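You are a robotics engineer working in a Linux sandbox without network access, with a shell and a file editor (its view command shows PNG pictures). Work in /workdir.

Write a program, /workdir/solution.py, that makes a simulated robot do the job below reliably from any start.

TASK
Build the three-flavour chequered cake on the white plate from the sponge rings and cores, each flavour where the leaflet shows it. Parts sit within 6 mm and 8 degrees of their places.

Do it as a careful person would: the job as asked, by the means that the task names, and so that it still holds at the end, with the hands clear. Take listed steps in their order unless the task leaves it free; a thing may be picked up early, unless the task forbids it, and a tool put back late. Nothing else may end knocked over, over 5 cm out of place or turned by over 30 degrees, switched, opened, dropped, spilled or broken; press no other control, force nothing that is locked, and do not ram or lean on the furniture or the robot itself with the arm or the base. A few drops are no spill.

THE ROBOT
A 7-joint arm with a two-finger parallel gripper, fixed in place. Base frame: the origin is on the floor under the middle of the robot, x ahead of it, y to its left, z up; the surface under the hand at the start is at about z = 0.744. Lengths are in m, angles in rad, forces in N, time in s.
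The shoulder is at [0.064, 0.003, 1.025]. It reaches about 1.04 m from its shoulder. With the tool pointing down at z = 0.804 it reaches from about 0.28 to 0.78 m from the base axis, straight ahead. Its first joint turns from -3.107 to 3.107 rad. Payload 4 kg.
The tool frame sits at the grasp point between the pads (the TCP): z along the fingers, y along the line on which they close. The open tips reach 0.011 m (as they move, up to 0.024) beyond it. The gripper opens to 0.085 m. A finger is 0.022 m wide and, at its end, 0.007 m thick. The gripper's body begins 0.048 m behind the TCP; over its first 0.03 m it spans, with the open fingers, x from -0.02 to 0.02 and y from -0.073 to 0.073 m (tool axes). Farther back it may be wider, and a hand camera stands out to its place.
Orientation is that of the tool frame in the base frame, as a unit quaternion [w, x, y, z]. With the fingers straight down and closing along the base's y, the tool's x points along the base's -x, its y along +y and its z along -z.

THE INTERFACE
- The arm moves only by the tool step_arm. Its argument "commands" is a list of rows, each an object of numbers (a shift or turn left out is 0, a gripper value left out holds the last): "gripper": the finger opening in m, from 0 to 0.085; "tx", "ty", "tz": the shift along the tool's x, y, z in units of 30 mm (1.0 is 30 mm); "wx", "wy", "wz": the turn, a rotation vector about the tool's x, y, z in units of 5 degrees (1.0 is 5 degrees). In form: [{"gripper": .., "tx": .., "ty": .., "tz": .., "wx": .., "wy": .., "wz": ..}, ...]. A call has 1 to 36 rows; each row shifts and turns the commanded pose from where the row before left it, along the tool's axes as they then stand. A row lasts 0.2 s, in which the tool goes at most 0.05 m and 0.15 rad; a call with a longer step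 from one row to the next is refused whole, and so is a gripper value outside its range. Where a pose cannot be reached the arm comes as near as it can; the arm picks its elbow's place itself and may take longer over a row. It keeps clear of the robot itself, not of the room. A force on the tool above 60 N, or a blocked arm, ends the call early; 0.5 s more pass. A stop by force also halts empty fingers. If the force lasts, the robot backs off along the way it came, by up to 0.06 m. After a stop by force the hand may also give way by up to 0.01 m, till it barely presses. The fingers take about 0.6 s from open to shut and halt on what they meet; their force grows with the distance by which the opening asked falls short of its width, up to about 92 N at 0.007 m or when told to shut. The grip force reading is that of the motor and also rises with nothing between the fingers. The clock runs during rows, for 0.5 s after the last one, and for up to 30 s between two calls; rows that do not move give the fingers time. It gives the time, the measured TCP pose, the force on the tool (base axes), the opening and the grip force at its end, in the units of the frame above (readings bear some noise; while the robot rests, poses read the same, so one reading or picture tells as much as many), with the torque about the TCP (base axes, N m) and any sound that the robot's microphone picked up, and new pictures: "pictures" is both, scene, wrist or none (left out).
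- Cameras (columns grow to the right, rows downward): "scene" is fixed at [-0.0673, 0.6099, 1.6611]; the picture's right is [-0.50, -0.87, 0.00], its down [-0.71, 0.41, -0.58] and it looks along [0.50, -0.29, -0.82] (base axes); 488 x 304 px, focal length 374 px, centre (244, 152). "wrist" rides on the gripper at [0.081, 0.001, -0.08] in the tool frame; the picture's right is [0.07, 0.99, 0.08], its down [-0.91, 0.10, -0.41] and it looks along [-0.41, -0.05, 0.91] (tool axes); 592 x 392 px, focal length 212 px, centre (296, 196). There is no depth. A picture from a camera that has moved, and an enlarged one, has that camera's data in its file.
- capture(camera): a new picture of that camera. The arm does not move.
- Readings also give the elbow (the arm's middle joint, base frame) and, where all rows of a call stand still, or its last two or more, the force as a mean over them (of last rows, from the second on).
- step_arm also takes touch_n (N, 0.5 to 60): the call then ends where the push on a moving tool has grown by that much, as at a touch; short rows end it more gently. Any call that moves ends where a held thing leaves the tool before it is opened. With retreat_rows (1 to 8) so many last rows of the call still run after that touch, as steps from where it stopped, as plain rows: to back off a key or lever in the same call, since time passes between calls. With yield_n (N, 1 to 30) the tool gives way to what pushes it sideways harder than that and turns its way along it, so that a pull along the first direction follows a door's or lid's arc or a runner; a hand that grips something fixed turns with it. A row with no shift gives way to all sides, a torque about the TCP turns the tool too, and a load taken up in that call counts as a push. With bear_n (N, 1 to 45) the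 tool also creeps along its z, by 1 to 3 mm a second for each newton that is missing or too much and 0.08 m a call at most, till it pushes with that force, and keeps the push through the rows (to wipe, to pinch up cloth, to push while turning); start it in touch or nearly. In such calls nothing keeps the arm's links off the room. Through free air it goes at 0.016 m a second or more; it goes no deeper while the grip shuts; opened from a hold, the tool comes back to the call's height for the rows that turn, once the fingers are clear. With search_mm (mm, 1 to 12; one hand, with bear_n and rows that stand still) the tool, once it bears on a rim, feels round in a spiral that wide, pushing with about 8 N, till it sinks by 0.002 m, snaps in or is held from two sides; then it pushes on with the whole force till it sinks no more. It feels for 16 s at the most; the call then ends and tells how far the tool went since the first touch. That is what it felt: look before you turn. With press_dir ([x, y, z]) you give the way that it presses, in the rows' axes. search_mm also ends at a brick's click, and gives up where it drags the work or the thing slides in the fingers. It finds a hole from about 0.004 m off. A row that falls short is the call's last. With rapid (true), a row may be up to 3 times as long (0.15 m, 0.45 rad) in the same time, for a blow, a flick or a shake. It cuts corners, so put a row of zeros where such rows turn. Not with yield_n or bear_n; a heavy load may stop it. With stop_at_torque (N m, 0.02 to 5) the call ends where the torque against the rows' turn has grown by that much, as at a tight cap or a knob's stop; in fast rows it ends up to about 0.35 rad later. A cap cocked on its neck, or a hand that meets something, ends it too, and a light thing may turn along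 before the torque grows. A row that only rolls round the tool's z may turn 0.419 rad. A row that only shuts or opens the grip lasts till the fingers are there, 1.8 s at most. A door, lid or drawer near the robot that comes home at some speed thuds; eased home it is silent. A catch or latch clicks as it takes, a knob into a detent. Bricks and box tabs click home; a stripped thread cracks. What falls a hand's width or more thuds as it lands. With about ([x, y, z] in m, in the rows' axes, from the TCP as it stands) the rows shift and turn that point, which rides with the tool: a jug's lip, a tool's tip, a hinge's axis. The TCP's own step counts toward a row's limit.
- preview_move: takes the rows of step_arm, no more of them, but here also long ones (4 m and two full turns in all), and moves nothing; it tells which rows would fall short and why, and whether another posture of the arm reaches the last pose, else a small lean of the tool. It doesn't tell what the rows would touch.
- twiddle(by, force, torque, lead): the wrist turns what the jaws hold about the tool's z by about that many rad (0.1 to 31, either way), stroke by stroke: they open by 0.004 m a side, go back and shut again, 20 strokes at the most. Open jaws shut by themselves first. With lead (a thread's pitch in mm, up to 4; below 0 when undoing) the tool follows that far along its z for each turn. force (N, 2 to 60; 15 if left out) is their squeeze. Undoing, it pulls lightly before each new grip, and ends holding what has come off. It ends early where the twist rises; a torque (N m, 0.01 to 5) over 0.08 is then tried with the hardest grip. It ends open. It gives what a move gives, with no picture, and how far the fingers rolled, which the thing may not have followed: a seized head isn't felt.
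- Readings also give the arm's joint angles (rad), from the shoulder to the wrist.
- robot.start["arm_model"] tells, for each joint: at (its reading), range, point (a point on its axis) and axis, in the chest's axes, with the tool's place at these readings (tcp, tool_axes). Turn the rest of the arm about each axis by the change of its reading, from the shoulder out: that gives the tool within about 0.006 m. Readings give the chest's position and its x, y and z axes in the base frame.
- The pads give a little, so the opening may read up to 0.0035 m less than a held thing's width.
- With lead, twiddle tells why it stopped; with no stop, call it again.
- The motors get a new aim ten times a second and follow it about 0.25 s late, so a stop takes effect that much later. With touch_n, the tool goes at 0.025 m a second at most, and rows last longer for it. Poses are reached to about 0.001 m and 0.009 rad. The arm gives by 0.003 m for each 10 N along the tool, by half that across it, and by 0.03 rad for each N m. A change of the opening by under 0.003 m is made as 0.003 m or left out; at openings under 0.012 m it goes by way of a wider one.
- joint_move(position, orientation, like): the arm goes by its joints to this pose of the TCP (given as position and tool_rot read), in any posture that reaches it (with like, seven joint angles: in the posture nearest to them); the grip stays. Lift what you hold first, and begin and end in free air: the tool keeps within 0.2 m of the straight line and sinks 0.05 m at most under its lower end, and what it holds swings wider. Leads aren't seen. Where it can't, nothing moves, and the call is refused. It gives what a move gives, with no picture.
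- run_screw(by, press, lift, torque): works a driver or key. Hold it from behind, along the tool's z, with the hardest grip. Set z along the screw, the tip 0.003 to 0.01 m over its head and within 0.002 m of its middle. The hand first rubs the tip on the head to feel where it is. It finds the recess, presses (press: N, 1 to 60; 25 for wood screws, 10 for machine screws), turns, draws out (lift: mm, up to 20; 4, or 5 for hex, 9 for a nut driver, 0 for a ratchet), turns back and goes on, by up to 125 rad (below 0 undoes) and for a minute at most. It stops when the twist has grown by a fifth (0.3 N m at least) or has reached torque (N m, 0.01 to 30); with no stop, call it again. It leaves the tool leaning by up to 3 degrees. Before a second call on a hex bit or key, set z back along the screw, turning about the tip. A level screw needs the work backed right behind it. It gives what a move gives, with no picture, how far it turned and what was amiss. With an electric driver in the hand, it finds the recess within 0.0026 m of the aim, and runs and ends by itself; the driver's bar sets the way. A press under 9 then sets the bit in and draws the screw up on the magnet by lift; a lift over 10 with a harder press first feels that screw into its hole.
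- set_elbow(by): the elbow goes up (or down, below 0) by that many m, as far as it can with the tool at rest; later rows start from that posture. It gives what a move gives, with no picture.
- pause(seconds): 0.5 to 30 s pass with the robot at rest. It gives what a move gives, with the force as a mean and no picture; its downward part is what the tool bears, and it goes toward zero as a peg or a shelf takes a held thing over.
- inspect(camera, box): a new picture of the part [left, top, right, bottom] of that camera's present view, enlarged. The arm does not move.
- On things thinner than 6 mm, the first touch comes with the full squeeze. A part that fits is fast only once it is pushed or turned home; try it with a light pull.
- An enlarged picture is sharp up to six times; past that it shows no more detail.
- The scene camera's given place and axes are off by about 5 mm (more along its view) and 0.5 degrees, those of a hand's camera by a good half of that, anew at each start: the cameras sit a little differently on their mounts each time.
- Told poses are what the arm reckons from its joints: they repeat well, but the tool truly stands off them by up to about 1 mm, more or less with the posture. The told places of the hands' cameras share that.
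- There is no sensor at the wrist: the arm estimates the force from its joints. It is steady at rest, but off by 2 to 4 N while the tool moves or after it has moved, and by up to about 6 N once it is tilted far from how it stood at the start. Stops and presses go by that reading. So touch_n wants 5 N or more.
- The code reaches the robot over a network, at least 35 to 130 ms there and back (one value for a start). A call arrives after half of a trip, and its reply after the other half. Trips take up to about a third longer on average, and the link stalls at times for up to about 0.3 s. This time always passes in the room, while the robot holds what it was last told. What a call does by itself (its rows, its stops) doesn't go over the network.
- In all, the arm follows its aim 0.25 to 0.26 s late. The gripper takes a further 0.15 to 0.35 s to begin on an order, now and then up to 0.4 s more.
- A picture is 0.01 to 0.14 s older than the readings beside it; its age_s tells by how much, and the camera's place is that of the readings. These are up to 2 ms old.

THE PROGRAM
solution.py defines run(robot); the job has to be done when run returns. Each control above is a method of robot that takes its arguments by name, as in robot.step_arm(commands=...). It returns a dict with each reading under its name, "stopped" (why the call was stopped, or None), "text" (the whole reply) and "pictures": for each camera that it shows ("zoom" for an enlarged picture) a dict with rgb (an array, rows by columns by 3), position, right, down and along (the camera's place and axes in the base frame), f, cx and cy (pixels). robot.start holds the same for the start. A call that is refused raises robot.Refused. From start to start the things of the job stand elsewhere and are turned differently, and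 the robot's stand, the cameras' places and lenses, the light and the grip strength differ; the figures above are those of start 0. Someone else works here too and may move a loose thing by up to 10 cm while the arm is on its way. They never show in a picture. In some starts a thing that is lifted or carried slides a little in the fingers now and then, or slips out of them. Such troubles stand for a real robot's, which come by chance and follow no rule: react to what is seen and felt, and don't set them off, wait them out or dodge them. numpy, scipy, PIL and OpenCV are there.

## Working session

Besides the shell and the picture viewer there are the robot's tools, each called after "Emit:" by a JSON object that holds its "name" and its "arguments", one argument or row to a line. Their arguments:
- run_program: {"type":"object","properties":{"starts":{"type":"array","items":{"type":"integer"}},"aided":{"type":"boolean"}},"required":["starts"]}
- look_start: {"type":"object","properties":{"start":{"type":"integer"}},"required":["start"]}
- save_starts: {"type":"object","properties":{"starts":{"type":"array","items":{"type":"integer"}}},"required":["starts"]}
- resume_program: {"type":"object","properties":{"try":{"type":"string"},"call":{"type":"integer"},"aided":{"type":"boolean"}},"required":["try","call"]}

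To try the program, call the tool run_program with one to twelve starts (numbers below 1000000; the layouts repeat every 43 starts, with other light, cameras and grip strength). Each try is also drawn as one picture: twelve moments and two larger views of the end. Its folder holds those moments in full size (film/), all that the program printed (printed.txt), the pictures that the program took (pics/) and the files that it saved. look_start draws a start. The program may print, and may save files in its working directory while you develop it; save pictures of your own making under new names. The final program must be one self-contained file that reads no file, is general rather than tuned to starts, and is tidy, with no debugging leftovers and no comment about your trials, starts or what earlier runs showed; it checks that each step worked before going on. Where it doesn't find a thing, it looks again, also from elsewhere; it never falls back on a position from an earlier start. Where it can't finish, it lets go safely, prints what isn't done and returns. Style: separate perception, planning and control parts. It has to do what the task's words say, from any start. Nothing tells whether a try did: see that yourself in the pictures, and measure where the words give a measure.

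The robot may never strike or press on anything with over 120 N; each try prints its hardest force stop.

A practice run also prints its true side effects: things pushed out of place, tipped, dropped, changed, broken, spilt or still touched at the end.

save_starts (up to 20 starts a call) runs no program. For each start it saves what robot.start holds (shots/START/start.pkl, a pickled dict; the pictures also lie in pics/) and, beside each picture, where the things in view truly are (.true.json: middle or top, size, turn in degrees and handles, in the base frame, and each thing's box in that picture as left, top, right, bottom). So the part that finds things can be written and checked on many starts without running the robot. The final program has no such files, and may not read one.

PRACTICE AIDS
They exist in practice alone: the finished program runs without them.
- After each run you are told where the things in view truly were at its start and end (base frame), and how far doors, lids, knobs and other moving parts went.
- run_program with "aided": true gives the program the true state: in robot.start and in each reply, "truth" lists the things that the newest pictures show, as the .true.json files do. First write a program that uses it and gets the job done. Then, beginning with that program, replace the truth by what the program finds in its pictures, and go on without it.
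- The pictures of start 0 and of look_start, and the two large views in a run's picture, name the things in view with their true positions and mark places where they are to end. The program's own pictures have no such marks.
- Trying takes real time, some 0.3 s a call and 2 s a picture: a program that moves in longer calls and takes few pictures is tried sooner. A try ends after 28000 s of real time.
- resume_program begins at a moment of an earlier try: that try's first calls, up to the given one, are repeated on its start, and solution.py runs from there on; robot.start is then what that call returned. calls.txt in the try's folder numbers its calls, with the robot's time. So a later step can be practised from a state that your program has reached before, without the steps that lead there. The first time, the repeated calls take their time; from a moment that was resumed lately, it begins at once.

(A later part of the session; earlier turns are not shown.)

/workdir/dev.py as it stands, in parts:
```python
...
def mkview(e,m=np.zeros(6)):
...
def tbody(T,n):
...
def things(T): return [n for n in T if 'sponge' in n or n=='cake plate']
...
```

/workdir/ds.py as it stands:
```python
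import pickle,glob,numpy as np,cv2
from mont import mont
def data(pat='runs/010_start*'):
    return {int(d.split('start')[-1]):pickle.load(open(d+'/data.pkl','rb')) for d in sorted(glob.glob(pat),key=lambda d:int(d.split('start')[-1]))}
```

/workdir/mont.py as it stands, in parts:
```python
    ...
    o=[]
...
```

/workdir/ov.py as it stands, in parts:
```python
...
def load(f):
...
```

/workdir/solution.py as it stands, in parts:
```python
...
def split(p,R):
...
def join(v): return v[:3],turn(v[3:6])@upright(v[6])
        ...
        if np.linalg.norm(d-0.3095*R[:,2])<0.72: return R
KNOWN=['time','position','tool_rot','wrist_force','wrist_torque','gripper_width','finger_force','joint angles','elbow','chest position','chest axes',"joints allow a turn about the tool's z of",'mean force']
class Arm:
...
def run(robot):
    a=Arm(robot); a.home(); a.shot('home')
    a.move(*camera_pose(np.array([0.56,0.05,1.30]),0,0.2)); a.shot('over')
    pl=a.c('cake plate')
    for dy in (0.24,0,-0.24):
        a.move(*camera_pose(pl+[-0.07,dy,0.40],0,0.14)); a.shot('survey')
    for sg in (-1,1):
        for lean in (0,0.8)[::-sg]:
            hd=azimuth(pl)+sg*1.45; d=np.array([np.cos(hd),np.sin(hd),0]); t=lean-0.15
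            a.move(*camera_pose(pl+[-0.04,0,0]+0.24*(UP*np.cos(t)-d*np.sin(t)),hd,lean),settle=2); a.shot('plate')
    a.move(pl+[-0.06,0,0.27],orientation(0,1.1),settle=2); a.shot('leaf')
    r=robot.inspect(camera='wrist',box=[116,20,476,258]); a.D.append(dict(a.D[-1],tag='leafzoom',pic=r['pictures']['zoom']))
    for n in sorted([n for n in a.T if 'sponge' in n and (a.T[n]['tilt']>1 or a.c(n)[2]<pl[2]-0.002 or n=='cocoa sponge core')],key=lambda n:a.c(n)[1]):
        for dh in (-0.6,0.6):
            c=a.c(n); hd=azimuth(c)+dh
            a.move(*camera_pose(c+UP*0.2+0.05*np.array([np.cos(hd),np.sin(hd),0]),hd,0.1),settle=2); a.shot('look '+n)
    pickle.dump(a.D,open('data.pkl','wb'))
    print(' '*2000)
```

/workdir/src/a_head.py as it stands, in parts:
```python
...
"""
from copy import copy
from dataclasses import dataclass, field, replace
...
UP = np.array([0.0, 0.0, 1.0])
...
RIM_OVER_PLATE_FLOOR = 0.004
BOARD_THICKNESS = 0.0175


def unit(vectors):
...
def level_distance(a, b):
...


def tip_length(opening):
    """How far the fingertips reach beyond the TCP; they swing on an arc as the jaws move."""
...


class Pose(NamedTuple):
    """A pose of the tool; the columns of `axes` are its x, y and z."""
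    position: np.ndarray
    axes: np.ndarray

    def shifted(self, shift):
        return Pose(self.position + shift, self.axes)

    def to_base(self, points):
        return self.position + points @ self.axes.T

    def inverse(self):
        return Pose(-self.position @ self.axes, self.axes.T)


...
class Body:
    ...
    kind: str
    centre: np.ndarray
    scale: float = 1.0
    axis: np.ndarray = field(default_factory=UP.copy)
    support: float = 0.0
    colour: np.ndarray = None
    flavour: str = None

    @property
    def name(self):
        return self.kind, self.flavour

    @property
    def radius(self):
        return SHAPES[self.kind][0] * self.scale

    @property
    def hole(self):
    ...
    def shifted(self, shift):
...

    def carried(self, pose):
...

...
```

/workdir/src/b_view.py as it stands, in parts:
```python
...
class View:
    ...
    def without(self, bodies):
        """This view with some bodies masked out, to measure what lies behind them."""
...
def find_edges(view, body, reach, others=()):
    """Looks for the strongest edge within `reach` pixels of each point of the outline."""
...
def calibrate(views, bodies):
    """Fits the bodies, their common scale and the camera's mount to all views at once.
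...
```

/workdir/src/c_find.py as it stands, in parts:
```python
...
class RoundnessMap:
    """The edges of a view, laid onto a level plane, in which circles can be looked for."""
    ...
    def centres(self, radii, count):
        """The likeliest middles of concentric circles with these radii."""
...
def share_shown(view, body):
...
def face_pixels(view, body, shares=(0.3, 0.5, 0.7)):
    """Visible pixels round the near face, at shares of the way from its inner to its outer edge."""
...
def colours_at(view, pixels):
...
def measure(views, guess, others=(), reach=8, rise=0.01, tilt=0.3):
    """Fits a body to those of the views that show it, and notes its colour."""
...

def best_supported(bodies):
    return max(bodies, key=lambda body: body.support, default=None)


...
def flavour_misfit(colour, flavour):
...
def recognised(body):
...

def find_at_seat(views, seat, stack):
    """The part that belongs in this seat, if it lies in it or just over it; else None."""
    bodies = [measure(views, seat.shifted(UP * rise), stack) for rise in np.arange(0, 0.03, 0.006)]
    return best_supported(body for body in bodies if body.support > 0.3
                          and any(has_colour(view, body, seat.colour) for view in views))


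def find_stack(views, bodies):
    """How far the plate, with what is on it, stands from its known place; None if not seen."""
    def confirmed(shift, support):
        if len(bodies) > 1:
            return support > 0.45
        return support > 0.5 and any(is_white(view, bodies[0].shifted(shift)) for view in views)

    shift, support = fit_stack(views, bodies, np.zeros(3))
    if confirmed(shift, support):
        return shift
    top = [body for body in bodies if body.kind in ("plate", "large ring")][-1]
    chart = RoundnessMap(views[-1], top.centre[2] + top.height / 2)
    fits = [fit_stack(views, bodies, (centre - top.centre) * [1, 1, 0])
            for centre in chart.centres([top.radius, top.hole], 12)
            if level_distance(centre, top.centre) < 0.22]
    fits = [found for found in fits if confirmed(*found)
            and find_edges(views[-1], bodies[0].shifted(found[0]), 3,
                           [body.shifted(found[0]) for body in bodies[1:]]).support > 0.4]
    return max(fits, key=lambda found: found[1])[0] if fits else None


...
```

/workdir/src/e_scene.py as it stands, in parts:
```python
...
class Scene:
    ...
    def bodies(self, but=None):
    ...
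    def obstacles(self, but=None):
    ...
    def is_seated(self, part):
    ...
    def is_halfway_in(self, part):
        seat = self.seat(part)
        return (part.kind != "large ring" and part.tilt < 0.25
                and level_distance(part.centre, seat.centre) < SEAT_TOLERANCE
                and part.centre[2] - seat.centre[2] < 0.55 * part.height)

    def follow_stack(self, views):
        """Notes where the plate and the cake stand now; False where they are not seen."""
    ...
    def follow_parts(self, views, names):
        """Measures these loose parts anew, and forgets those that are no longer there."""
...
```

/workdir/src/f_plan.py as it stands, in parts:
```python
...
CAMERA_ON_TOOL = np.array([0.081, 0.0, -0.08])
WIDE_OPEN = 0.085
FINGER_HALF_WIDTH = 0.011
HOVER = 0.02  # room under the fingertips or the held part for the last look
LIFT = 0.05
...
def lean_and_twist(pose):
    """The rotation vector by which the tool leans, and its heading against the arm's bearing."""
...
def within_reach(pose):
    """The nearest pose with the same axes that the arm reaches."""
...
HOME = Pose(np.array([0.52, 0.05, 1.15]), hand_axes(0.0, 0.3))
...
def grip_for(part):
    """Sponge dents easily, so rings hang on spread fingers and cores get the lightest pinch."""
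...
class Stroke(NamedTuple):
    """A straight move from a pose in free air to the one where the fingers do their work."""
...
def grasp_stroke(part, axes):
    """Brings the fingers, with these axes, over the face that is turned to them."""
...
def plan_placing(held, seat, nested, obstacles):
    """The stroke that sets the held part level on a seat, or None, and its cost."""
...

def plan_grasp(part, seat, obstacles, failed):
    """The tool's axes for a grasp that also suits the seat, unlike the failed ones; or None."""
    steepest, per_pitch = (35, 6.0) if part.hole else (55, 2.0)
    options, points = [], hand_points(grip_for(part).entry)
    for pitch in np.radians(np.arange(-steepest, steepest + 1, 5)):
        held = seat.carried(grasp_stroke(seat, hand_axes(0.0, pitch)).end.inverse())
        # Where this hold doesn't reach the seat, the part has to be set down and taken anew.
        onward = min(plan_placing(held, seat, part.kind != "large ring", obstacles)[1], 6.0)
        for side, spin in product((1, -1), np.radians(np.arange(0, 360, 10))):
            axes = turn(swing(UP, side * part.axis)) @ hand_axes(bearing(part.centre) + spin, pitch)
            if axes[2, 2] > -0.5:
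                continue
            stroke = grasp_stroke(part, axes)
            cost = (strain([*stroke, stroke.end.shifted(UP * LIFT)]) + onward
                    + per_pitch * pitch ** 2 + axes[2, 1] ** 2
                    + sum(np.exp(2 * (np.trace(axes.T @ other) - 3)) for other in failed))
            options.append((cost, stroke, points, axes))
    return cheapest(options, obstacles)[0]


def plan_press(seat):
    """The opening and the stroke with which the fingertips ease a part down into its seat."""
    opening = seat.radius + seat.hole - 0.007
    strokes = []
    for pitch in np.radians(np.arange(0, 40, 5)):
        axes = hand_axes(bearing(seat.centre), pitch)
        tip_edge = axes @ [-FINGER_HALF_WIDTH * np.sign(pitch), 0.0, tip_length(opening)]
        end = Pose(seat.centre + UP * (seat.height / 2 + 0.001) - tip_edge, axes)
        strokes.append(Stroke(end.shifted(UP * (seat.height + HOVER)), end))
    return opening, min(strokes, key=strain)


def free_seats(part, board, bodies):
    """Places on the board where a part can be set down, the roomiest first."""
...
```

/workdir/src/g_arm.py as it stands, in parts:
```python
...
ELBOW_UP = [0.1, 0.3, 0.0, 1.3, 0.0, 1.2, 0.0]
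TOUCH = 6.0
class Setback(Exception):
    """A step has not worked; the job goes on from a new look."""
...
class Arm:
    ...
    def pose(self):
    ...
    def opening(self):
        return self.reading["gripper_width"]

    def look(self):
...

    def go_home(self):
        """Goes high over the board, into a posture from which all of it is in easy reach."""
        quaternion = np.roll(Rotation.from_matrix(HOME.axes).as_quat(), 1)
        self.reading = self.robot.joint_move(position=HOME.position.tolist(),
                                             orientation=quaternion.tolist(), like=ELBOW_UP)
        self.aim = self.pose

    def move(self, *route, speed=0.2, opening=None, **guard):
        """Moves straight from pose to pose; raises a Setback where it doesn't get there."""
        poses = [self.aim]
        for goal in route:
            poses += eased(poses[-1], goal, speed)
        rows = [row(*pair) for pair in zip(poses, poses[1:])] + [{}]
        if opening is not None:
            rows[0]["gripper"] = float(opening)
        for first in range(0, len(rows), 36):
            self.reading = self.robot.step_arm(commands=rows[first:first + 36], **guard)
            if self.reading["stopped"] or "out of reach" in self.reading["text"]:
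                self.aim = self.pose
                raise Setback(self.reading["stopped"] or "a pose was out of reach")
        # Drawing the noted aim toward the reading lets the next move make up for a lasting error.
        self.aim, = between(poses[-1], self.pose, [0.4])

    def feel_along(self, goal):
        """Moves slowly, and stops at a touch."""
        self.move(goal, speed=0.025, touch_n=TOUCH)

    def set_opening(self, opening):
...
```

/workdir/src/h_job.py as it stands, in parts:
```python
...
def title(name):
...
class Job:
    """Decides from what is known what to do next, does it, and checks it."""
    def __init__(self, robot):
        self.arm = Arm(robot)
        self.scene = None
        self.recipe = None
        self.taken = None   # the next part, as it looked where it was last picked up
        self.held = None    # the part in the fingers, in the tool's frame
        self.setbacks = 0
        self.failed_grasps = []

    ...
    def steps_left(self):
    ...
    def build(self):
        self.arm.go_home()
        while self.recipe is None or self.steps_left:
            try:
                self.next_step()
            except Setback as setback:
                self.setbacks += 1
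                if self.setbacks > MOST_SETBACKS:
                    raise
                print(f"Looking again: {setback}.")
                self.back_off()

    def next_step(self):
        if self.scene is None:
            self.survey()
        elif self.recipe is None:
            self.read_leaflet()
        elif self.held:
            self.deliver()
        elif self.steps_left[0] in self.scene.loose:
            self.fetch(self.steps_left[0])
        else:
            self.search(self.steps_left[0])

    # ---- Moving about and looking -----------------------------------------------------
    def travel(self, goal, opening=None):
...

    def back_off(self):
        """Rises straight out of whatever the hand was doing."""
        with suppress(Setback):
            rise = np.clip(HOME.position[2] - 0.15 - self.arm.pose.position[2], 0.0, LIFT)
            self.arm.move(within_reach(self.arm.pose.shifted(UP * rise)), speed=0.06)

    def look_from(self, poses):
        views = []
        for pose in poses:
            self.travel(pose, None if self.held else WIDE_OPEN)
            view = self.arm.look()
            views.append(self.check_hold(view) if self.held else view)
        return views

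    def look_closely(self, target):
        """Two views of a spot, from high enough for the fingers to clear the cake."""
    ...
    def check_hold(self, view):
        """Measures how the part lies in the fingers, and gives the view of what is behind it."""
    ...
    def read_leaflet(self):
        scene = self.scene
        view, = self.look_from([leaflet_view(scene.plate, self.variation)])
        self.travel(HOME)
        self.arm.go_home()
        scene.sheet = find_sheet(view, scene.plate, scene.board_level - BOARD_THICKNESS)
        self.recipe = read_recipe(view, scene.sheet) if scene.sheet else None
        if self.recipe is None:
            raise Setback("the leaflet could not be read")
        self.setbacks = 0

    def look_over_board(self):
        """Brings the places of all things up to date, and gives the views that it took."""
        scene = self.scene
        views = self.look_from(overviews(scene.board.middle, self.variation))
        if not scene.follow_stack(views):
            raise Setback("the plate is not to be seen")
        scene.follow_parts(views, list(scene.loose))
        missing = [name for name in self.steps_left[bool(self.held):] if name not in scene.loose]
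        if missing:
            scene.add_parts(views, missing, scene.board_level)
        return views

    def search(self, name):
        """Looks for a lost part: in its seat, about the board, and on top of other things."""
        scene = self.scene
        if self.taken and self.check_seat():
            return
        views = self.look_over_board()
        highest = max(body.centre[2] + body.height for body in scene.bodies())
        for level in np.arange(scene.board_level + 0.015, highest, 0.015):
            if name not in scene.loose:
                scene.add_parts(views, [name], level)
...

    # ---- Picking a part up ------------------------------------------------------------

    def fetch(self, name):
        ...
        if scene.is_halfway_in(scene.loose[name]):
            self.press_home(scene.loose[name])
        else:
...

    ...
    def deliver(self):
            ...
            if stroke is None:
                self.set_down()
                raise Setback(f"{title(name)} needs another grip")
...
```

```bash
cd /workdir && python3 - <<'EOF'
s=open('src/h_job.py').read()
a=s.index("    # ---- Picking a part up")
s=s[:a]+'''    # ---- Handling a part --------------------------------------------------------------

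    def fetch(self, name):
        scene, arm = self.scene, self.arm
        spot = scene.loose[name].centre
        views = self.look_closely(spot)
        scene.follow_parts(views, [part.name for part in scene.loose.values()
                                   if level_distance(part.centre, spot) < part.radius + 0.07])
        if name not in scene.loose:
            raise Setback(f"{title(name)} is not where it was")
        part = steadied(scene.loose[name], UP)
        axes = plan_grasp(part, scene.seat(part), scene.obstacles(but=name), self.failed_grasps)
        if axes is None:
            raise Setback(f"the fingers can't get at {title(name)}")
        self.travel(grasp_stroke(part, axes).hover, grip_for(part).entry)

        last_view, others = arm.look(), scene.bodies(but=name)
        part = measure(views + [last_view], part, others)
        if not recognised(part) or find_edges(last_view, part, 3, others).support < 0.35:
            raise Setback(f"{title(name)} is not where it was")
        self.failed_grasps.append(axes)
        self.grasp(steadied(part, UP), axes)
        self.failed_grasps.pop()

    def grasp(self, part, axes):
        arm, stroke = self.arm, grasp_stroke(part, axes)
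        arm.move(stroke.hover)
        arm.feel_along(stroke.end)
        arm.set_opening(grip_for(part).hold)
        self.taken = self.scene.loose.pop(part.name)
        self.held = part.carried(arm.pose.inverse())
        arm.move(stroke.end.shifted(UP * LIFT), speed=0.08)
        self.check_hold(arm.look())

    def deliver(self):
        name = self.held.name
        stroke = self.line_up()
        if stroke is None:
            self.set_down()
            raise Setback(f"{title(name)} needs another grip")
        self.put(stroke)
        if not self.check_seat():
            raise Setback(f"{title(name)} does not sit in its place")

    def line_up(self):
        """Brings the held part over its seat. Gives the stroke into it; None if there is none."""
        scene = self.scene
        for _ in range(4):
            stroke, _ = plan_placing(self.held, scene.seat(self.held), True, scene.obstacles())
            if stroke is None:
                return None
            self.travel(stroke.hover)
            if not scene.follow_stack([self.check_hold(self.arm.look())]):
                self.look_over_board()
                continue
            part = self.held.carried(stroke.hover)
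            miss = scene.seat(part).centre + UP * (part.height + HOVER) - part.centre
            if np.linalg.norm(miss * [1, 1, 2]) < 0.003 and part.tilt < 0.02:
                return Stroke(*(pose.shifted(miss * [1, 1, 0]) for pose in stroke))
        raise Setback(f"{title(self.held.name)} does not line up with its place")

    def put(self, stroke):
        arm = self.arm
        arm.move(stroke.hover)
        arm.feel_along(stroke.end)
        self.let_go()

    def let_go(self):
        self.arm.set_opening(grip_for(self.held).release)
        self.held = None
        self.arm.move(within_reach(self.arm.aim.shifted(UP * 0.04)), speed=0.08)

    def set_down(self):
        """Puts the held part on a free spot of the board."""
        scene = self.scene
        for seat in free_seats(self.held, scene.board, scene.bodies()):
            stroke, _ = plan_placing(self.held, seat, False, scene.obstacles())
            if stroke:
                self.travel(stroke.hover)
                self.check_hold(self.arm.look())
                self.put(stroke)
                scene.loose[seat.name] = seat
                return
        raise Setback(f"there is no room to set {title(self.held.name)} down")

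    def press_home(self, name):
        """Eases down a core that has stuck on its way into the ring."""
        stroke = plan_press(self.scene.seat(self.scene.loose[name]))
        self.travel(stroke.hover, PRESSING_OPENING)
        self.taken = self.scene.loose.pop(name)
        self.arm.feel_along(stroke.end, speed=0.008)
        self.arm.move(stroke.hover, speed=0.08)
        if not self.check_seat():
            raise Setback(f"{title(name)} does not sit in its place")

    def check_seat(self):
        """Whether the part that was taken last sits in its place; if so, it joins the cake."""
        scene = self.scene
        seat = scene.seat(self.taken)
        views = self.look_closely(seat.centre)
        part = find_at_seat(views, seat, scene.stack)
        if part is None:
            return False
        scene.follow_stack([view.without([part]) for view in views])
        if not scene.is_seated(part):
            scene.loose[part.name] = part
            return False
        scene.cake.append(seat.shifted((part.centre - seat.centre) * [1, 1, 0]))
        self.taken, self.setbacks, self.failed_grasps = None, 0, []
        return True

    # ---- Ending -----------------------------------------------------------------------

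    def withdraw(self):
        """Lets go of whatever is held, without dropping it, and takes the hand clear."""
        troubles = Setback, self.arm.robot.Refused
        with suppress(*troubles):
            self.back_off()
            if self.held:
                self.set_down()
        if self.held:
            bottom = self.held.carried(self.arm.pose).centre[2] - self.held.height / 2
            with suppress(*troubles):
                self.arm.feel_along(self.arm.pose.shifted(UP * (self.scene.board_level - bottom)))
            with suppress(*troubles):
                self.let_go()
        with suppress(*troubles):
            self.travel(HOME)

    def report(self):
        if self.recipe is None:
            return "Not done: no part of the cake is built."
        if self.steps_left:
            return f"Not done: the cake lacks {', '.join(map(title, self.steps_left))}."
        return "The cake is built."


def run(robot):
    job = Job(robot)
    try:
        job.build()
    except (Setback, robot.Refused) as reason:
        print(f"Giving up: {reason}.")
    job.withdraw()
    print(job.report())
'''
s=s.replace('''        elif self.steps_left[0] in self.scene.loose:
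            self.fetch(self.steps_left[0])
        else:
            self.search(self.steps_left[0])
''','''        elif self.steps_left[0] not in self.scene.loose:
            self.search(self.steps_left[0])
        elif self.scene.is_halfway_in(self.scene.loose[self.steps_left[0]]):
            self.press_home(self.steps_left[0])
        else:
            self.fetch(self.steps_left[0])
''')
s=s.replace('''            self.arm.move(within_reach(self.arm.pose.shifted(UP * rise)), speed=0.06)
''','''            self.arm.move(within_reach(self.arm.pose.shifted(UP * rise)), speed=0.06)
        if self.held:
            with suppress(Setback):
                self.check_hold(self.arm.look())
''').replace('"""Rises straight out of whatever the hand was doing."""','"""Rises straight out of whatever the hand was doing, and sees what it still holds."""')
s=s.replace('''                self.back_off()

    def next_step''','''                self.back_off()
                if self.setbacks % 4 == 0 and not self.held:
                    self.go_home()

    def next_step''')
s=s.replace('''    def back_off(self):''','''    def go_home(self):
        with suppress(Setback):
            self.travel(HOME)
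        self.arm.unwind()

    def back_off(self):''')
s=s.replace('''        self.travel(HOME)
        self.arm.go_home()
''','''        self.go_home()
''').replace("self.arm.go_home()","self.arm.unwind()")
s=s.replace('''            self.held = None
            raise Setback(f"{title(name)} is not in the fingers")
        self.held = replace''','''            self.held, self.scene.loose[name] = None, self.taken
            raise Setback(f"{title(name)} is not in the fingers")
        held = steadied(held, self.held.axis)
        self.held = replace''')
s=s.replace('''        if self.taken and self.check_seat():
            return
''','''        if self.taken and (self.check_seat() or name in scene.loose):
            return
''')
open('src/h_job.py','w').write(s)

s=open('src/g_arm.py').read()
s=s.replace('''    def go_home(self):
        """Goes high over the board, into a posture from which all of it is in easy reach."""
        quaternion = np.roll(Rotation.from_matrix(HOME.axes).as_quat(), 1)
        self.reading = self.robot.joint_move(position=HOME.position.tolist(),
                                             orientation=quaternion.tolist(), like=ELBOW_UP)
''','''    def unwind(self):
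        """Goes to the home pose, in a posture from which all of the board is in easy reach."""
        quaternion = np.roll(Rotation.from_matrix(HOME.axes).as_quat(), 1)
        with suppress(self.robot.Refused):
            self.reading = self.robot.joint_move(position=HOME.position.tolist(),
                                                 orientation=quaternion.tolist(), like=ELBOW_UP)
''')
s=s.replace('''    def feel_along(self, goal):''','''    def feel_along(self, goal, speed=0.025):''').replace("self.move(goal, speed=0.025, touch_n=TOUCH)","self.move(goal, speed=speed, touch_n=TOUCH)")
open('src/g_arm.py','w').write(s)

s=open('src/f_plan.py').read()
s=s.replace('''    """The opening and the stroke with which the fingertips ease a part down into its seat."""
    opening = seat.radius + seat.hole - 0.007
''','''    """The stroke with which the fingertips ease a core down into its seat."""
''').replace("0.0, tip_length(opening)]\n        end = Pose(seat","0.0, tip_length(PRESSING_OPENING)]\n        end = Pose(seat").replace("return opening, min(strokes, key=strain)","return min(strokes, key=strain)")
s=s.replace("WIDE_OPEN = 0.085\n","WIDE_OPEN = 0.085\nPRESSING_OPENING = 0.012\n")
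s=s.replace('plan_placing(held, seat, part.kind != "large ring", obstacles)','plan_placing(held, seat, True, obstacles)').replace("nested","in_cake")
open('src/f_plan.py','w').write(s)

s=open('src/e_scene.py').read()
s=s.replace('''(part.kind != "large ring" and part.tilt < 0.25''','''(part.kind == "core" and part.tilt < 0.3''')
open('src/e_scene.py','w').write(s)

s=open('src/c_find.py').read()
s=s.replace('''def best_supported''','''def steadied(body, axis):
    """The body with the expected axis, unless the measured one differs by more than noise."""
    askew = np.linalg.norm(np.cross(body.axis, axis)) * body.radius > 0.0025
    return body if askew else replace(body, axis=axis)


def best_supported''')
open('src/c_find.py','w').write(s)

s=open('src/a_head.py').read()
s=s.replace("from copy import copy","from contextlib import suppress\nfrom copy import copy").replace("BOARD_THICKNESS = 0.0175\n","BOARD_THICKNESS = 0.0175\nCOUNTER_LEVEL = 0.744  # a first guess only\n")
a=s.index("    @property\n    def half_rise"); b=s.index("    def shifted(self, shift):\n        return replace")
s=s[:a]+s[b:]
open('src/a_head.py','w').write(s)
EOF
cat > src/z_debug.py <<'EOF'


# ---- debugging wrapper (not part of the final program) ----
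import pickle as _pickle, time as _time, traceback as _tb
np.set_printoptions(suppress=True, linewidth=200)
_T = {}; _REC = []; _SUM = []; _NOW = [0]
class _Spy:
    def __init__(s, robot):
        s.r = robot; s.start = robot.start; s.Refused = robot.Refused; _REC.append(('start', {}, robot.start))
    def __getattr__(s, n):
        def f(**kw):
            r = getattr(s.r, n)(**kw); _REC.append((n, kw, r))
            if n == 'capture': _T.update({t['name']: t for t in r.get('truth', [])}); print('   pic', len(_REC) - 1)
            else:
                _NOW[0] = r['time']
                print('  ', n, len(kw.get('commands', [])), r['time'], r['position'], 'w', r['gripper_width'], r['finger_force'], 'F', r['wrist_force'], 'q', np.round(r['joint angles'], 1), r['stopped'] or '')
            return r
        return f
def _tn(b): return 'cake plate' if b.kind == 'plate' else f'{b.flavour} sponge core' if b.kind == 'core' else f'{b.kind.split()[0]} {b.flavour} sponge ring'
def _err(b):
    t = _T.get(_tn(b))
    if not t: return '%s %s sup %.2f tilt %.0f' % (_tn(b), b.centre.round(4), b.support, np.degrees(b.tilt))
    c = np.array(t['centre']) + UP * 0.0055 * (b.kind == 'plate')
    return '%s err %s sup %.2f tilt %.0f/%d' % (_tn(b), ((b.centre - c) * 1e3).round(1), b.support, np.degrees(b.tilt), t['tilt'])
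def _wrap(owner, n, after=None):
    g = owner[n] if isinstance(owner, dict) else getattr(owner, n)
    def f(*a, **k):
        if owner is Job: print('>', n, [x for x in a if isinstance(x, tuple) and isinstance(x[0], str)])
        t = _time.process_time(); r = g(*a, **k)
        if after: print('<', n, '%.1fs' % (_time.process_time() - t), after(r, *a))
        return r
    if isinstance(owner, dict): owner[n] = f
    else: setattr(owner, n, f)
def _axes(r, part, *a):
    if r is None: return None
    lean, tw = lean_and_twist(Pose(part.centre, r)); p = np.degrees(np.arccos(min(1, abs(r[:, 2] @ part.axis))))
    if p > 12 or part.tilt > 0.05: _SUM.append('%s t%.0f p%.0f' % (part.kind[:2], np.degrees(part.tilt), p))
    return '%s lean %.0f twist %.0f pitch %.0f' % (_err(part), np.degrees(np.linalg.norm(lean)), np.degrees(tw), p)
_wrap(Job, 'survey', lambda r, j: 'scale %.4f\n  ' % j.scene.plate.scale + '\n  '.join(map(_err, j.scene.bodies())))
_wrap(Job, 'read_leaflet', lambda r, j: (j.scene.sheet.match, [f for _, f in j.recipe]))
_wrap(Job, 'check_hold', lambda r, j, v: _err(j.held.carried(v.tool)) + ' in hand %s' % (j.held.centre * 1e3).round(1))
_wrap(Job, 'look_over_board', lambda r, j: '\n  '.join(map(_err, j.scene.bodies())))
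for _n in ('fetch', 'search', 'deliver', 'set_down', 'press_home', 'put', 'back_off', 'grasp'): _wrap(Job, _n)
_wrap(Job, 'check_seat', lambda r, j: r)
_wrap(globals(), 'plan_grasp', _axes)
_wrap(globals(), 'find_stack', lambda r, *a: None if r is None else (r * 1e3).round(1))
_wrap(globals(), 'find_at_seat', lambda r, v, seat, st: r and _err(r) + ' off seat %s' % ((r.centre - seat.centre) * 1e3).round(1))
_init = Setback.__init__
def _sb(s, m): _init(s, m); print('!!', m); _SUM.append('!%.0f %s' % (_NOW[0], m.replace('the commanded pose is now the measured one', '')[:70]))
Setback.__init__ = _sb
_wrap(Job, 'report', lambda r, j: _SUM.append(r[:40] + ' ' + ','.join(f[:2] for _, f in j.recipe or [])))
_run = run
def run(robot):
    try: _run(_Spy(robot))
    except Exception: _SUM.append(_tb.format_exc()[-900:])
    if not hasattr(robot, 'replayed'): _pickle.dump(_REC, open('rec.pkl', 'wb'))
    if 'cake plate' in _T:
        p = _T['cake plate']; h = 0.025 * p['size'][0] / 0.172; S = [t for n, t in _T.items() if 'sponge' in n]
        d = np.array([np.subtract(t['centre'], p['centre']) for t in S]); z = (d[:, 2] - 0.002) % h - h / 2
        _SUM.append('TRUE xy<=%.1f z<=%.1f tilt<=%d' % (np.hypot(*d[:, :2].T).max() * 1e3, abs(z).max() * 1e3, max(t['tilt'] for t in S)))
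    print(' ' * 2000); print('SUM %.0fs' % _NOW[0], ' | '.join(_SUM))
EOF
cat > mk.sh <<'EOF'
#!/bin/sh
# mk.sh            -> final program;  mk.sh debug [extra files] -> with the debugging wrapper
cd /workdir
if [ "$1" = debug ]; then shift; cat src/[a-h]_*.py "$@" src/z_debug.py > solution.py; else cat src/[a-h]_*.py > solution.py; fi
python3 -m py_compile solution.py && python3 -m pyflakes solution.py 2>/dev/null; awk 'length>100{print FILENAME": "FNR}' src/[a-h]_*.py; wc -l solution.py
EOF
chmod +x mk.sh; ./mk.sh debug
```

```text
1621 solution.py
```

Emit:
{"name": "run_program", "arguments": {
  "starts": [1],
  "aided": true
}}

```text
start 1: the program ran to its end; ended at 625 s after 214 calls; force stops 0; side effects: none; picture: runs/014_start1/film.png
truly, at the start (base frame, m): cake plate middle [0.634, 0.063, 0.763], turned -109.0 degrees; large cocoa sponge ring middle [0.618, -0.162, 0.769], turned -33.0 degrees; small cherry sponge ring middle [0.476, 0.244, 0.769], turned -158.0 degrees; lemon sponge core middle [0.66, -0.33, 0.769], turned -140.0 degrees; large cherry sponge ring middle [0.672, 0.324, 0.769], turned 51.0 degrees; small lemon sponge ring middle [0.469, -0.203, 0.769], turned 67.0 degrees; cocoa sponge core middle [0.497, 0.086, 0.769], turned 42.0 degrees; large lemon sponge ring middle [0.519, 0.441, 0.769], turned 39.0 degrees; small cocoa sponge ring middle [0.475, -0.068, 0.769], turned 113.0 degrees; cherry sponge core middle [0.461, 0.138, 0.769], turned -77.0 degrees
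truly, at the end (base frame, m): cake plate middle [0.634, 0.063, 0.763], turned -109.0 degrees; large cocoa sponge ring middle [0.634, 0.063, 0.779], turned -11.0 degrees; small cherry sponge ring middle [0.634, 0.063, 0.779], turned 178.0 degrees; lemon sponge core middle [0.635, 0.063, 0.779], turned -106.0 degrees; large cherry sponge ring middle [0.634, 0.063, 0.805], turned 29.0 degrees; small lemon sponge ring middle [0.635, 0.063, 0.805], turned 100.0 degrees; cocoa sponge core middle [0.497, 0.086, 0.769], turned 42.0 degrees; large lemon sponge ring middle [0.519, 0.441, 0.769], turned 39.0 degrees; small cocoa sponge ring middle [0.475, -0.068, 0.769], turned 113.0 degrees; cherry sponge core middle [0.461, 0.138, 0.769], turned -77.0 degrees; olive work board middle [0.582, 0.057, 0.747], turned -94.0 degrees
                                                                                                                                                                                                                                                                                                                                                                                                                                                                                                                                                                                                                                                                                                                                                                                                                                                                                                                                                                                                                                                                                                                                                                                                                                                                                                                                                                                                                                                                                                                                                                                                                             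                                                                                                                                                                                                                                                                                                                                                                                                                                   
SUM 625s !240 the cocoa core is not to be seen | !280 the cocoa core is not to be seen | !341 the cocoa core is not where it was | !353 the cocoa core is not to be seen | !420 the cocoa core is not where it was | !432 the cocoa core is not to be seen | !472 the cocoa core is not to be seen | !511 the cocoa core is not to be seen | !554 the cocoa core is not to be seen | !619 the cocoa core is not where it was | Not done: the cake lacks the cocoa core, co,ch,le,ch,le,co,le,co,ch | TRUE xy<=395.1 z<=9.4 tilt<=0
```

```bash
cd /workdir && sed -n 1,125p runs/014_start1/printed.txt | cut -c1-170 | grep -v ' pic '; ls runs/014_start1/pics | head -12; python3 mont.py v/a.png 2 1.3 $(ls runs/014_start1/pics/*wrist.png | sed -n 2,5p)
```

```text
   joint_move 0 7.8 [0.5201, 0.0503, 1.15] w 0.0851 0.1 F [-0.5, 2.7, -0.9] q [ 0.1  0.1 -0.   1.4  0.   1.3 -0.1] 
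> survey []
   step_arm 5 9.4 [0.5196, 0.0493, 1.15] w 0.0851 0.0 F [-0.2, 2.6, -0.5] q [ 0.1  0.1 -0.   1.4  0.   1.3 -0.1] 
   step_arm 10 12.6 [0.5165, 0.2531, 1.0762] w 0.0851 0.1 F [1.6, 1.2, -0.8] q [ 0.3  0.3 -0.3  1.5  0.1  1.  -0.1] 
   step_arm 13 16.0 [0.5071, -0.1417, 1.0774] w 0.0851 0.1 F [0.3, 1.9, -0.2] q [-0.2  0.1  0.1  1.7 -0.   1.   0. ] 
   step_arm 9 18.5 [0.5035, 0.053, 1.0772] w 0.0851 0.0 F [-0.3, 0.3, -0.3] q [ 0.   0.1 -0.1  1.7  0.   1.  -0. ] 
   step_arm 17 22.6 [0.5825, 0.1051, 0.9279] w 0.0851 0.0 F [-0.2, 0.7, 0.2] q [ 0.3  0.6  0.1  1.4 -0.   1.1 -1.5] 
   step_arm 9 25.1 [0.5607, 0.1983, 0.856] w 0.0851 0.1 F [-0.8, 1.8, 1.0] q [ 0.9  1.   0.4  1.2  0.4  1.3 -2.2] 
   step_arm 36 33.2 [0.591, -0.0592, 0.856] w 0.0851 0.2 F [0.9, 0.7, -1.7] q [-0.9  1.2 -1.1  1.2  0.3  1.2  1.6] 
   step_arm 3 34.4 [0.5931, -0.0702, 0.8556] w 0.0851 0.1 F [1.2, 0.3, -0.6] q [-0.9  1.3 -1.1  1.2  0.3  1.3  1.7] 
   step_arm 9 36.9 [0.5923, 0.025, 0.9279] w 0.0851 0.0 F [1.1, -0.5, -0.5] q [-0.4  0.8 -0.9  1.4  0.6  1.3  1.1] 
< survey 28.0s scale 1.0670
  cake plate err [-0.1 -0.2  2.1] sup 0.99 tilt 0/0
  large cocoa sponge ring err [-0.3 -0.5  0.2] sup 0.79 tilt 0/0
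  large lemon sponge ring err [ 0.4 -0.6  1.2] sup 0.89 tilt 0/0
  large cherry sponge ring err [0.3 0.3 1.1] sup 0.88 tilt 0/0
  small cocoa sponge ring err [-0.8  0.1  0.2] sup 0.80 tilt 0/0
  small lemon sponge ring err [-1.   0.7  0.4] sup 0.79 tilt 0/0
  small cherry sponge ring err [ 0.1 -0.2  1. ] sup 0.82 tilt 0/0
  lemon sponge core err [-0.4 -0.7 -0.3] sup 0.85 tilt 1/0
  cherry sponge core err [-0.3  0.1  0.7] sup 0.76 tilt 1/0
> read_leaflet []
   step_arm 25 71.5 [0.5742, 0.0637, 1.0406] w 0.0851 0.0 F [-0.3, 4.3, 0.1] q [-0.2  0.2 -0.5  2.4  2.5  0.6 -2.7] 
   step_arm 11 77.1 [0.5198, 0.05, 1.1507] w 0.0851 0.0 F [-0.6, 1.8, -0.4] q [ 0.1  0.1 -0.1  1.4  0.   1.3 -0.1] 
   joint_move 0 78.0 [0.5197, 0.05, 1.1504] w 0.0851 0.0 F [-0.6, 1.9, -0.2] q [ 0.1  0.1 -0.1  1.4  0.   1.3 -0.1] 
< read_leaflet 1.3s (0.9024565815925598, ['cocoa', 'cherry', 'lemon', 'cherry', 'lemon', 'cocoa', 'lemon', 'cocoa', 'cherry'])
> fetch [('large ring', 'cocoa')]
   step_arm 13 82.5 [0.5703, -0.0779, 0.8719] w 0.0851 0.2 F [-0.6, 1.3, -0.6] q [-0.1  0.5  0.1  1.8  0.   0.6 -0.2] 
   step_arm 7 84.6 [0.5312, -0.2117, 0.8721] w 0.0851 0.0 F [2.5, 2.7, 0.1] q [-0.5  0.5 -0.   1.8 -0.   0.6  0.2] 
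< plan_grasp 0.2s large cocoa sponge ring err [-0.2 -0.3  0.6] sup 0.78 tilt 0/0 lean 0 twist -0 pitch 0
   step_arm 7 87.2 [0.6175, -0.1625, 0.8162] w 0.0581 0.0 F [-0.3, 1.2, 0.8] q [-0.3  0.9  0.   1.3 -0.   1.   0. ] 
> grasp []
   step_arm 3 88.6 [0.6174, -0.1628, 0.8167] w 0.0581 0.0 F [-0.5, 1.3, 1.0] q [-0.3  0.9  0.   1.3 -0.   1.   0. ] 
   step_arm 10 91.2 [0.6173, -0.1634, 0.7793] w 0.0581 0.1 F [-0.1, 0.9, 1.4] q [-0.3  0.9  0.   1.3 -0.   0.9  0. ] 
   step_arm 2 92.6 [0.6173, -0.1634, 0.7788] w 0.0759 0.0 F [0.1, 0.3, 0.2] q [-0.3  0.9  0.   1.3 -0.   0.9  0. ] 
   step_arm 6 94.5 [0.6174, -0.1633, 0.8288] w 0.0759 0.0 F [-0.3, -0.3, -3.5] q [-0.3  0.8  0.   1.3 -0.   1.   0. ] 
> check_hold []
< check_hold 0.0s large cocoa sponge ring err [-0.4 -0.7  0.7] sup 0.87 tilt 0/0 in hand [0.4 0.4 9.1]
> deliver []
   step_arm 11 97.4 [0.6338, 0.0635, 0.8345] w 0.0759 0.0 F [-0.1, -0.1, -1.4] q [ 0.1  0.8 -0.1  1.3  0.1  1.  -0. ] 
> check_hold []
< check_hold 0.0s large cocoa sponge ring err [ 0.2 -0.7  1.1] sup 0.86 tilt 0/0 in hand [0.4 0.3 9.4]
< find_stack 0.0s [ 0.3 -0.3  0. ]
> put []
   step_arm 3 98.7 [0.634, 0.0622, 0.8352] w 0.0759 0.0 F [-0.3, 0.0, -2.1] q [ 0.1  0.8 -0.1  1.3  0.1  1.  -0. ] 
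   step_arm 12 101.7 [0.634, 0.0624, 0.7901] w 0.0759 0.1 F [0.0, 1.6, -1.5] q [ 0.1  0.9 -0.1  1.3  0.1  0.9 -0. ] 
   step_arm 2 102.9 [0.634, 0.0626, 0.7906] w 0.064 0.0 F [0.8, 1.2, -0.2] q [ 0.1  0.9 -0.1  1.3  0.1  0.9 -0. ] 
   step_arm 5 104.5 [0.6344, 0.0625, 0.831] w 0.064 0.1 F [-0.2, 1.6, -0.7] q [ 0.1  0.8 -0.1  1.3  0.1  1.  -0. ] 
> check_seat []
   step_arm 7 106.5 [0.5733, -0.0149, 0.8825] w 0.0847 0.0 F [1.2, 2.9, -0.5] q [-0.1  0.5 -0.1  1.8  0.1  0.6  0.1] 
   step_arm 7 108.7 [0.5587, 0.1252, 0.8814] w 0.0847 0.0 F [0.5, 0.5, -0.9] q [ 0.2  0.5 -0.   1.8  0.1  0.6 -0.3] 
< find_at_seat 0.1s large cocoa sponge ring err [-0.3 -0.5 -0.4] sup 0.94 tilt 0/0 off seat [-0.5  0.  -1.1]
< find_stack 0.0s [-0.4  0.1 -0. ]
< check_seat 0.1s True
> fetch [('small ring', 'cherry')]
   step_arm 9 111.3 [0.4521, 0.1488, 0.8735] w 0.0847 0.1 F [2.1, 0.6, -0.8] q [ 0.1  0.4 -0.3  2.1  0.1  0.4  0.1] 
   step_arm 7 113.5 [0.3813, 0.2692, 0.8722] w 0.0847 0.0 F [2.0, -0.3, 2.3] q [ 0.6  0.4 -0.1  2.1  0.2  0.4 -0.4] 
< plan_grasp 0.1s small cherry sponge ring err [ 0.1 -0.5  0.4] sup 0.86 tilt 0/0 lean 0 twist 0 pitch 0
   step_arm 7 115.7 [0.4764, 0.2434, 0.8261] w 0.0096 0.1 F [0.0, 0.7, 0.3] q [ 0.4  0.7 -0.2  1.7  0.1  0.8 -0.1] 
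> grasp []
   step_arm 3 117.2 [0.4763, 0.2436, 0.8264] w 0.0096 0.2 F [-0.5, 0.3, 0.5] q [ 0.4  0.7 -0.2  1.7  0.1  0.8 -0.1] 
   step_arm 10 119.8 [0.4764, 0.243, 0.789] w 0.0096 0.1 F [0.8, 0.8, 0.7] q [ 0.4  0.7 -0.2  1.7  0.2  0.7 -0.1] 
   step_arm 2 121.2 [0.4766, 0.243, 0.7893] w 0.0278 0.1 F [0.4, 1.2, 0.7] q [ 0.4  0.7 -0.2  1.7  0.2  0.7 -0.1] 
   step_arm 6 123.0 [0.4762, 0.2436, 0.8395] w 0.0278 0.1 F [-0.7, 0.1, -3.3] q [ 0.4  0.7 -0.2  1.7  0.1  0.8 -0.1] 
> check_hold []
< check_hold 0.0s small cherry sponge ring err [ 0.1 -0.4  1. ] sup 0.96 tilt 0/0 in hand [-0.  -0.1 19.5]
> deliver []
   step_arm 13 127.1 [0.6332, 0.0626, 0.8463] w 0.0278 0.0 F [-1.8, 1.5, -1.8] q [ 0.1  0.8 -0.1  1.3  0.1  1.  -0. ] 
> check_hold []
< check_hold 0.0s small cherry sponge ring err [ 0.3 -0.4  0.8] sup 0.93 tilt 0/0 in hand [ 0.1  0.  19.5]
< find_stack 0.0s [ 0.1 -0.1 -0. ]
> put []
   step_arm 3 128.4 [0.6337, 0.0626, 0.8462] w 0.0278 0.0 F [-0.9, 0.6, -0.9] q [ 0.1  0.8 -0.1  1.3  0.1  1.  -0. ] 
   step_arm 12 131.4 [0.6339, 0.0629, 0.8008] w 0.0278 0.1 F [0.4, 0.0, -0.6] q [ 0.1  0.9 -0.1  1.3  0.1  0.9 -0. ] 
   step_arm 2 133.4 [0.634, 0.0627, 0.8019] w 0.0144 0.1 F [0.2, 1.2, -0.6] q [ 0.1  0.9 -0.1  1.3  0.1  0.9 -0. ] 
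   step_arm 5 135.7 [0.634, 0.0625, 0.8409] w 0.0144 0.0 F [-0.2, 1.9, -0.4] q [ 0.1  0.8 -0.1  1.3  0.1  1.  -0. ] 
> check_seat []
   step_arm 7 137.9 [0.5576, 0.1242, 0.8824] w 0.0851 0.2 F [-0.2, 0.3, 1.2] q [ 0.2  0.5 -0.   1.8  0.1  0.6 -0.2] 
   step_arm 7 140.0 [0.5734, -0.0149, 0.8812] w 0.0851 0.0 F [-0.8, 2.1, 1.0] q [-0.1  0.5 -0.1  1.8  0.   0.6  0.1] 
< find_at_seat 0.1s small cherry sponge ring err [ 0.1  0.  -0.3] sup 0.92 tilt 0/0 off seat [ 0.2  0.6 -1. ]
< find_stack 0.0s [-0.2  0.1 -0. ]
< check_seat 0.2s True
> fetch [('core', 'lemon')]
   step_arm 9 142.7 [0.6333, -0.2364, 0.8701] w 0.0851 0.1 F [-0.8, 1.7, -1.5] q [-0.3  0.7  0.1  1.4 -0.1  0.8 -0.1] 
   step_arm 7 144.8 [0.5657, -0.3592, 0.87] w 0.0851 0.0 F [-0.5, 1.7, -1.5] q [-0.6  0.7  0.   1.4 -0.1  0.8  0.2] 
< plan_grasp 0.2s lemon sponge core err [-0.3 -0.3  0.5] sup 0.90 tilt 0/0 lean 5 twist 0 pitch 5
   step_arm 7 147.4 [0.6559, -0.3278, 0.8263] w 0.0573 0.0 F [-1.0, 0.2, -0.5] q [-0.5  1.   0.1  0.9 -0.1  1.1  0. ] 
> grasp []
   step_arm 3 148.7 [0.6556, -0.328, 0.8265] w 0.0573 0.0 F [-1.2, 0.0, -0.7] q [-0.5  1.   0.1  0.9 -0.1  1.1  0. ] 
   step_arm 9 151.2 [0.6586, -0.3292, 0.7954] w 0.0573 0.0 F [-0.8, 1.3, -0.1] q [-0.5  1.1  0.1  0.9 -0.1  1.1  0. ] 
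   step_arm 2 152.6 [0.6586, -0.3292, 0.7957] w 0.0455 0.7 F [-0.7, 1.3, 0.5] q [-0.5  1.1  0.1  0.9 -0.1  1.1  0. ] 
   step_arm 6 154.4 [0.6584, -0.3302, 0.8456] w 0.0455 0.4 F [-0.9, 1.5, -1.2] q [-0.5  1.   0.1  0.9 -0.1  1.2  0. ] 
> check_hold []
< check_hold 0.2s lemon sponge core err [-0.3  0.2  0.2] sup 0.75 tilt 0/0 in hand [-0.9 -0.2 26.4]
> deliver []
   step_arm 17 158.7 [0.6322, 0.0628, 0.8534] w 0.0455 0.6 F [0.2, -0.3, 0.3] q [ 0.1  0.8 -0.1  1.4  0.1  0.9 -0. ] 
> check_hold []
000_scene.json
000_scene.png
000_wrist.json
000_wrist.png
004_wrist.json
004_wrist.png
006_wrist.json
006_wrist.png
009_wrist.json
009_wrist.png
011_wrist.json
011_wrist.png
```

View /workdir/v/a.png

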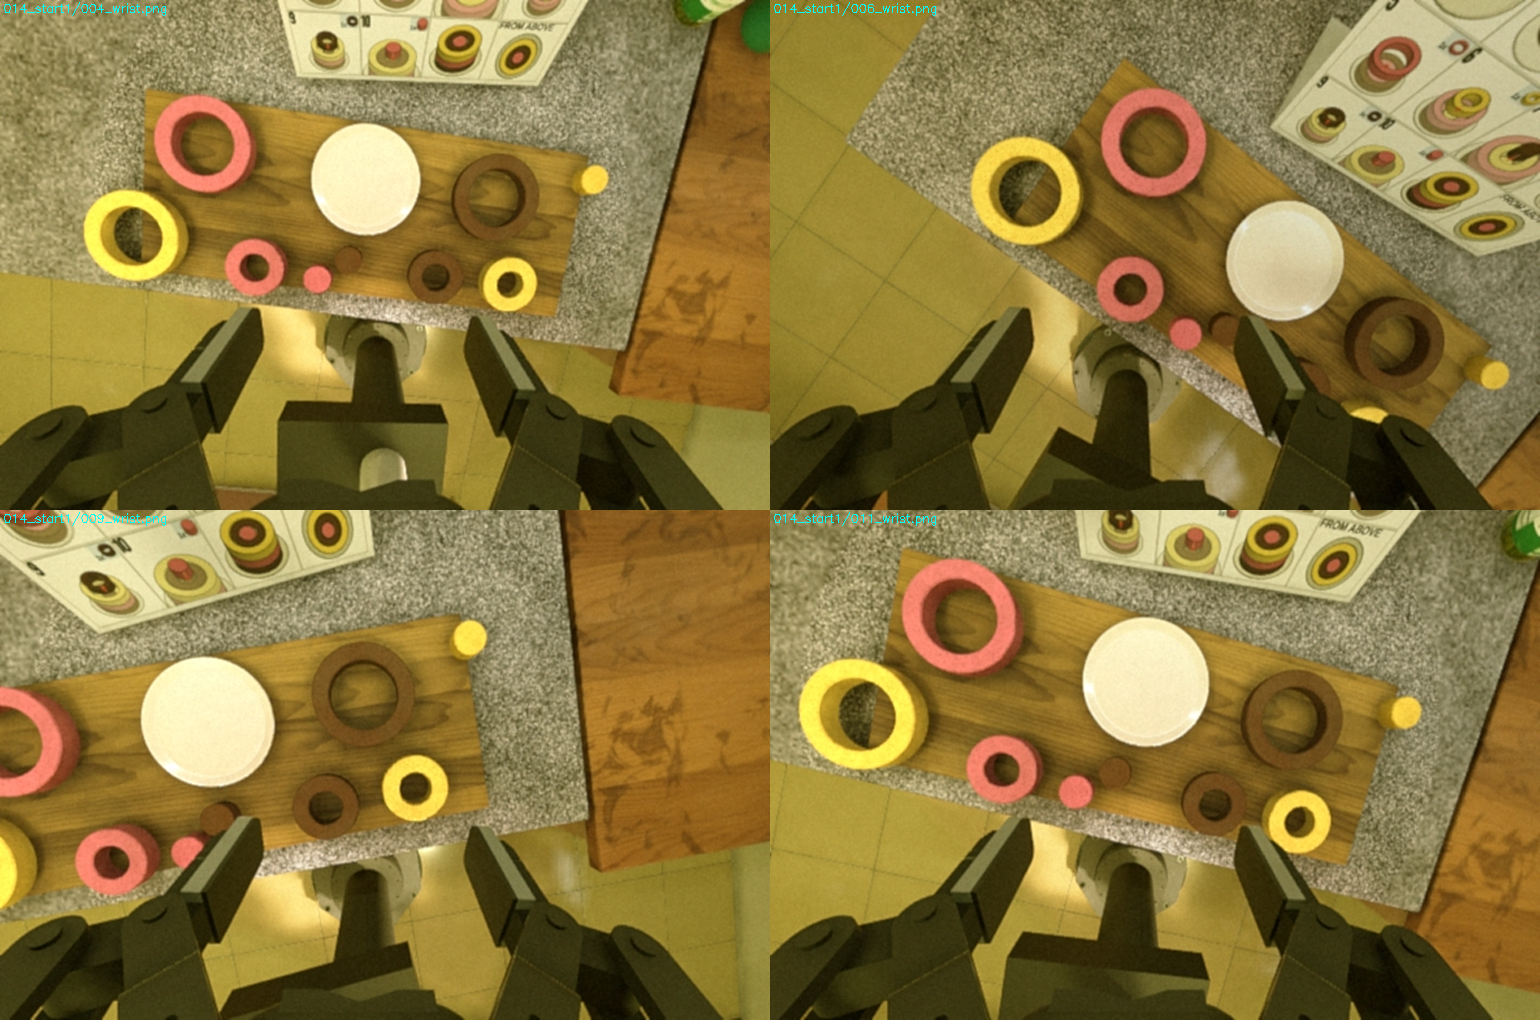

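```bash
cd /workdir && export OMP_NUM_THREADS=1 OPENBLAS_NUM_THREADS=1 && cat >> dev.py <<'EOF'
import pickle
def recorded(run):
    """entries like the data sets', from a debug run's rec.pkl"""
    L=[]; T={}
    for i,(n,kw,r) in enumerate(pickle.load(open(run+'/rec.pkl','rb'))):
        if n=='capture':
            T=T|{t['name']:t for t in r.get('truth',[])}; L.append(dict(tag=i,pic=r['pictures']['wrist'],truth=T,read=read))
        else: read=r
    return L
def calibrated(L):
    V=[mkview(e) for e in L[:8]]; T=L[7]['truth']; B=[tbody(T,n) for n in things(T)]
    return calibrate(V,B),B[0].scale
def contrast(view,body):
    face, around = face_pixels(view, body), face_pixels(view, body, (1.4, 1.7))
    if min(len(face), len(around)) < 30: return None
    inside, outside = (np.median(colours_at(view, pixels), axis=0) + 12 for pixels in (face, around))
    grain = np.hypot(*((colours_at(view, face + step) - colours_at(view, face - step)).sum(1) for step in np.eye(2)))
    ratio = np.log(inside / outside)
    return np.round([np.median(grain)/inside.sum(), ratio.std(), ratio.mean()],3)
EOF
cat > t11.py <<'EOF'
from dev import *
L=recorded('runs/014_start1'); m,sc=calibrated(L)
for e in L[:8]+L[39:52]:
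    v=mkview(e,m); tb=replace(tbody(e['truth'],'cocoa sponge core'),scale=sc)
    b=measure([v],tb); ch=RoundnessMap(v,tb.centre[2]+tb.height/2); c=ch.centres([tb.radius,0],200); d=np.linalg.norm((c-tb.centre)[:,:2],axis=1)
    print(e['tag'],'shown %.2f sup %.2f'%(share_shown(v,tb),b.support),contrast(v,tb),'rank',np.argmin(d),round(d.min(),3),b.colour,b.colour is not None and flavour_misfit(b.colour,'cocoa'))
EOF
python3 t11.py; grep -n -A12 '^< look_over' runs/014_start1/printed.txt | grep 'cocoa sponge core'
```

```text
273-  cocoa sponge core err [ 23.6 328.1  -6.5] sup 0.58 tilt 29/0
325-  cocoa sponge core err [335.8 -55.5   8.7] sup 0.62 tilt 70/0
443-  cocoa sponge core err [311.8 -57.2  24.2] sup 0.55 tilt 11/0Traceback (most recent call last):
  File "/workdir/t11.py", line 2, in <module>
    L=recorded('runs/014_start1'); m,sc=calibrated(L)
  File "/workdir/dev.py", line 32, in recorded
    for i,(n,kw,r) in enumerate(pickle.load(open(run+'/rec.pkl','rb'))):
                                            ~~~~^^^^^^^^^^^^^^^^^^^^^
FileNotFoundError: [Errno 2] No such file or directory: 'runs/014_start1/rec.pkl'
```

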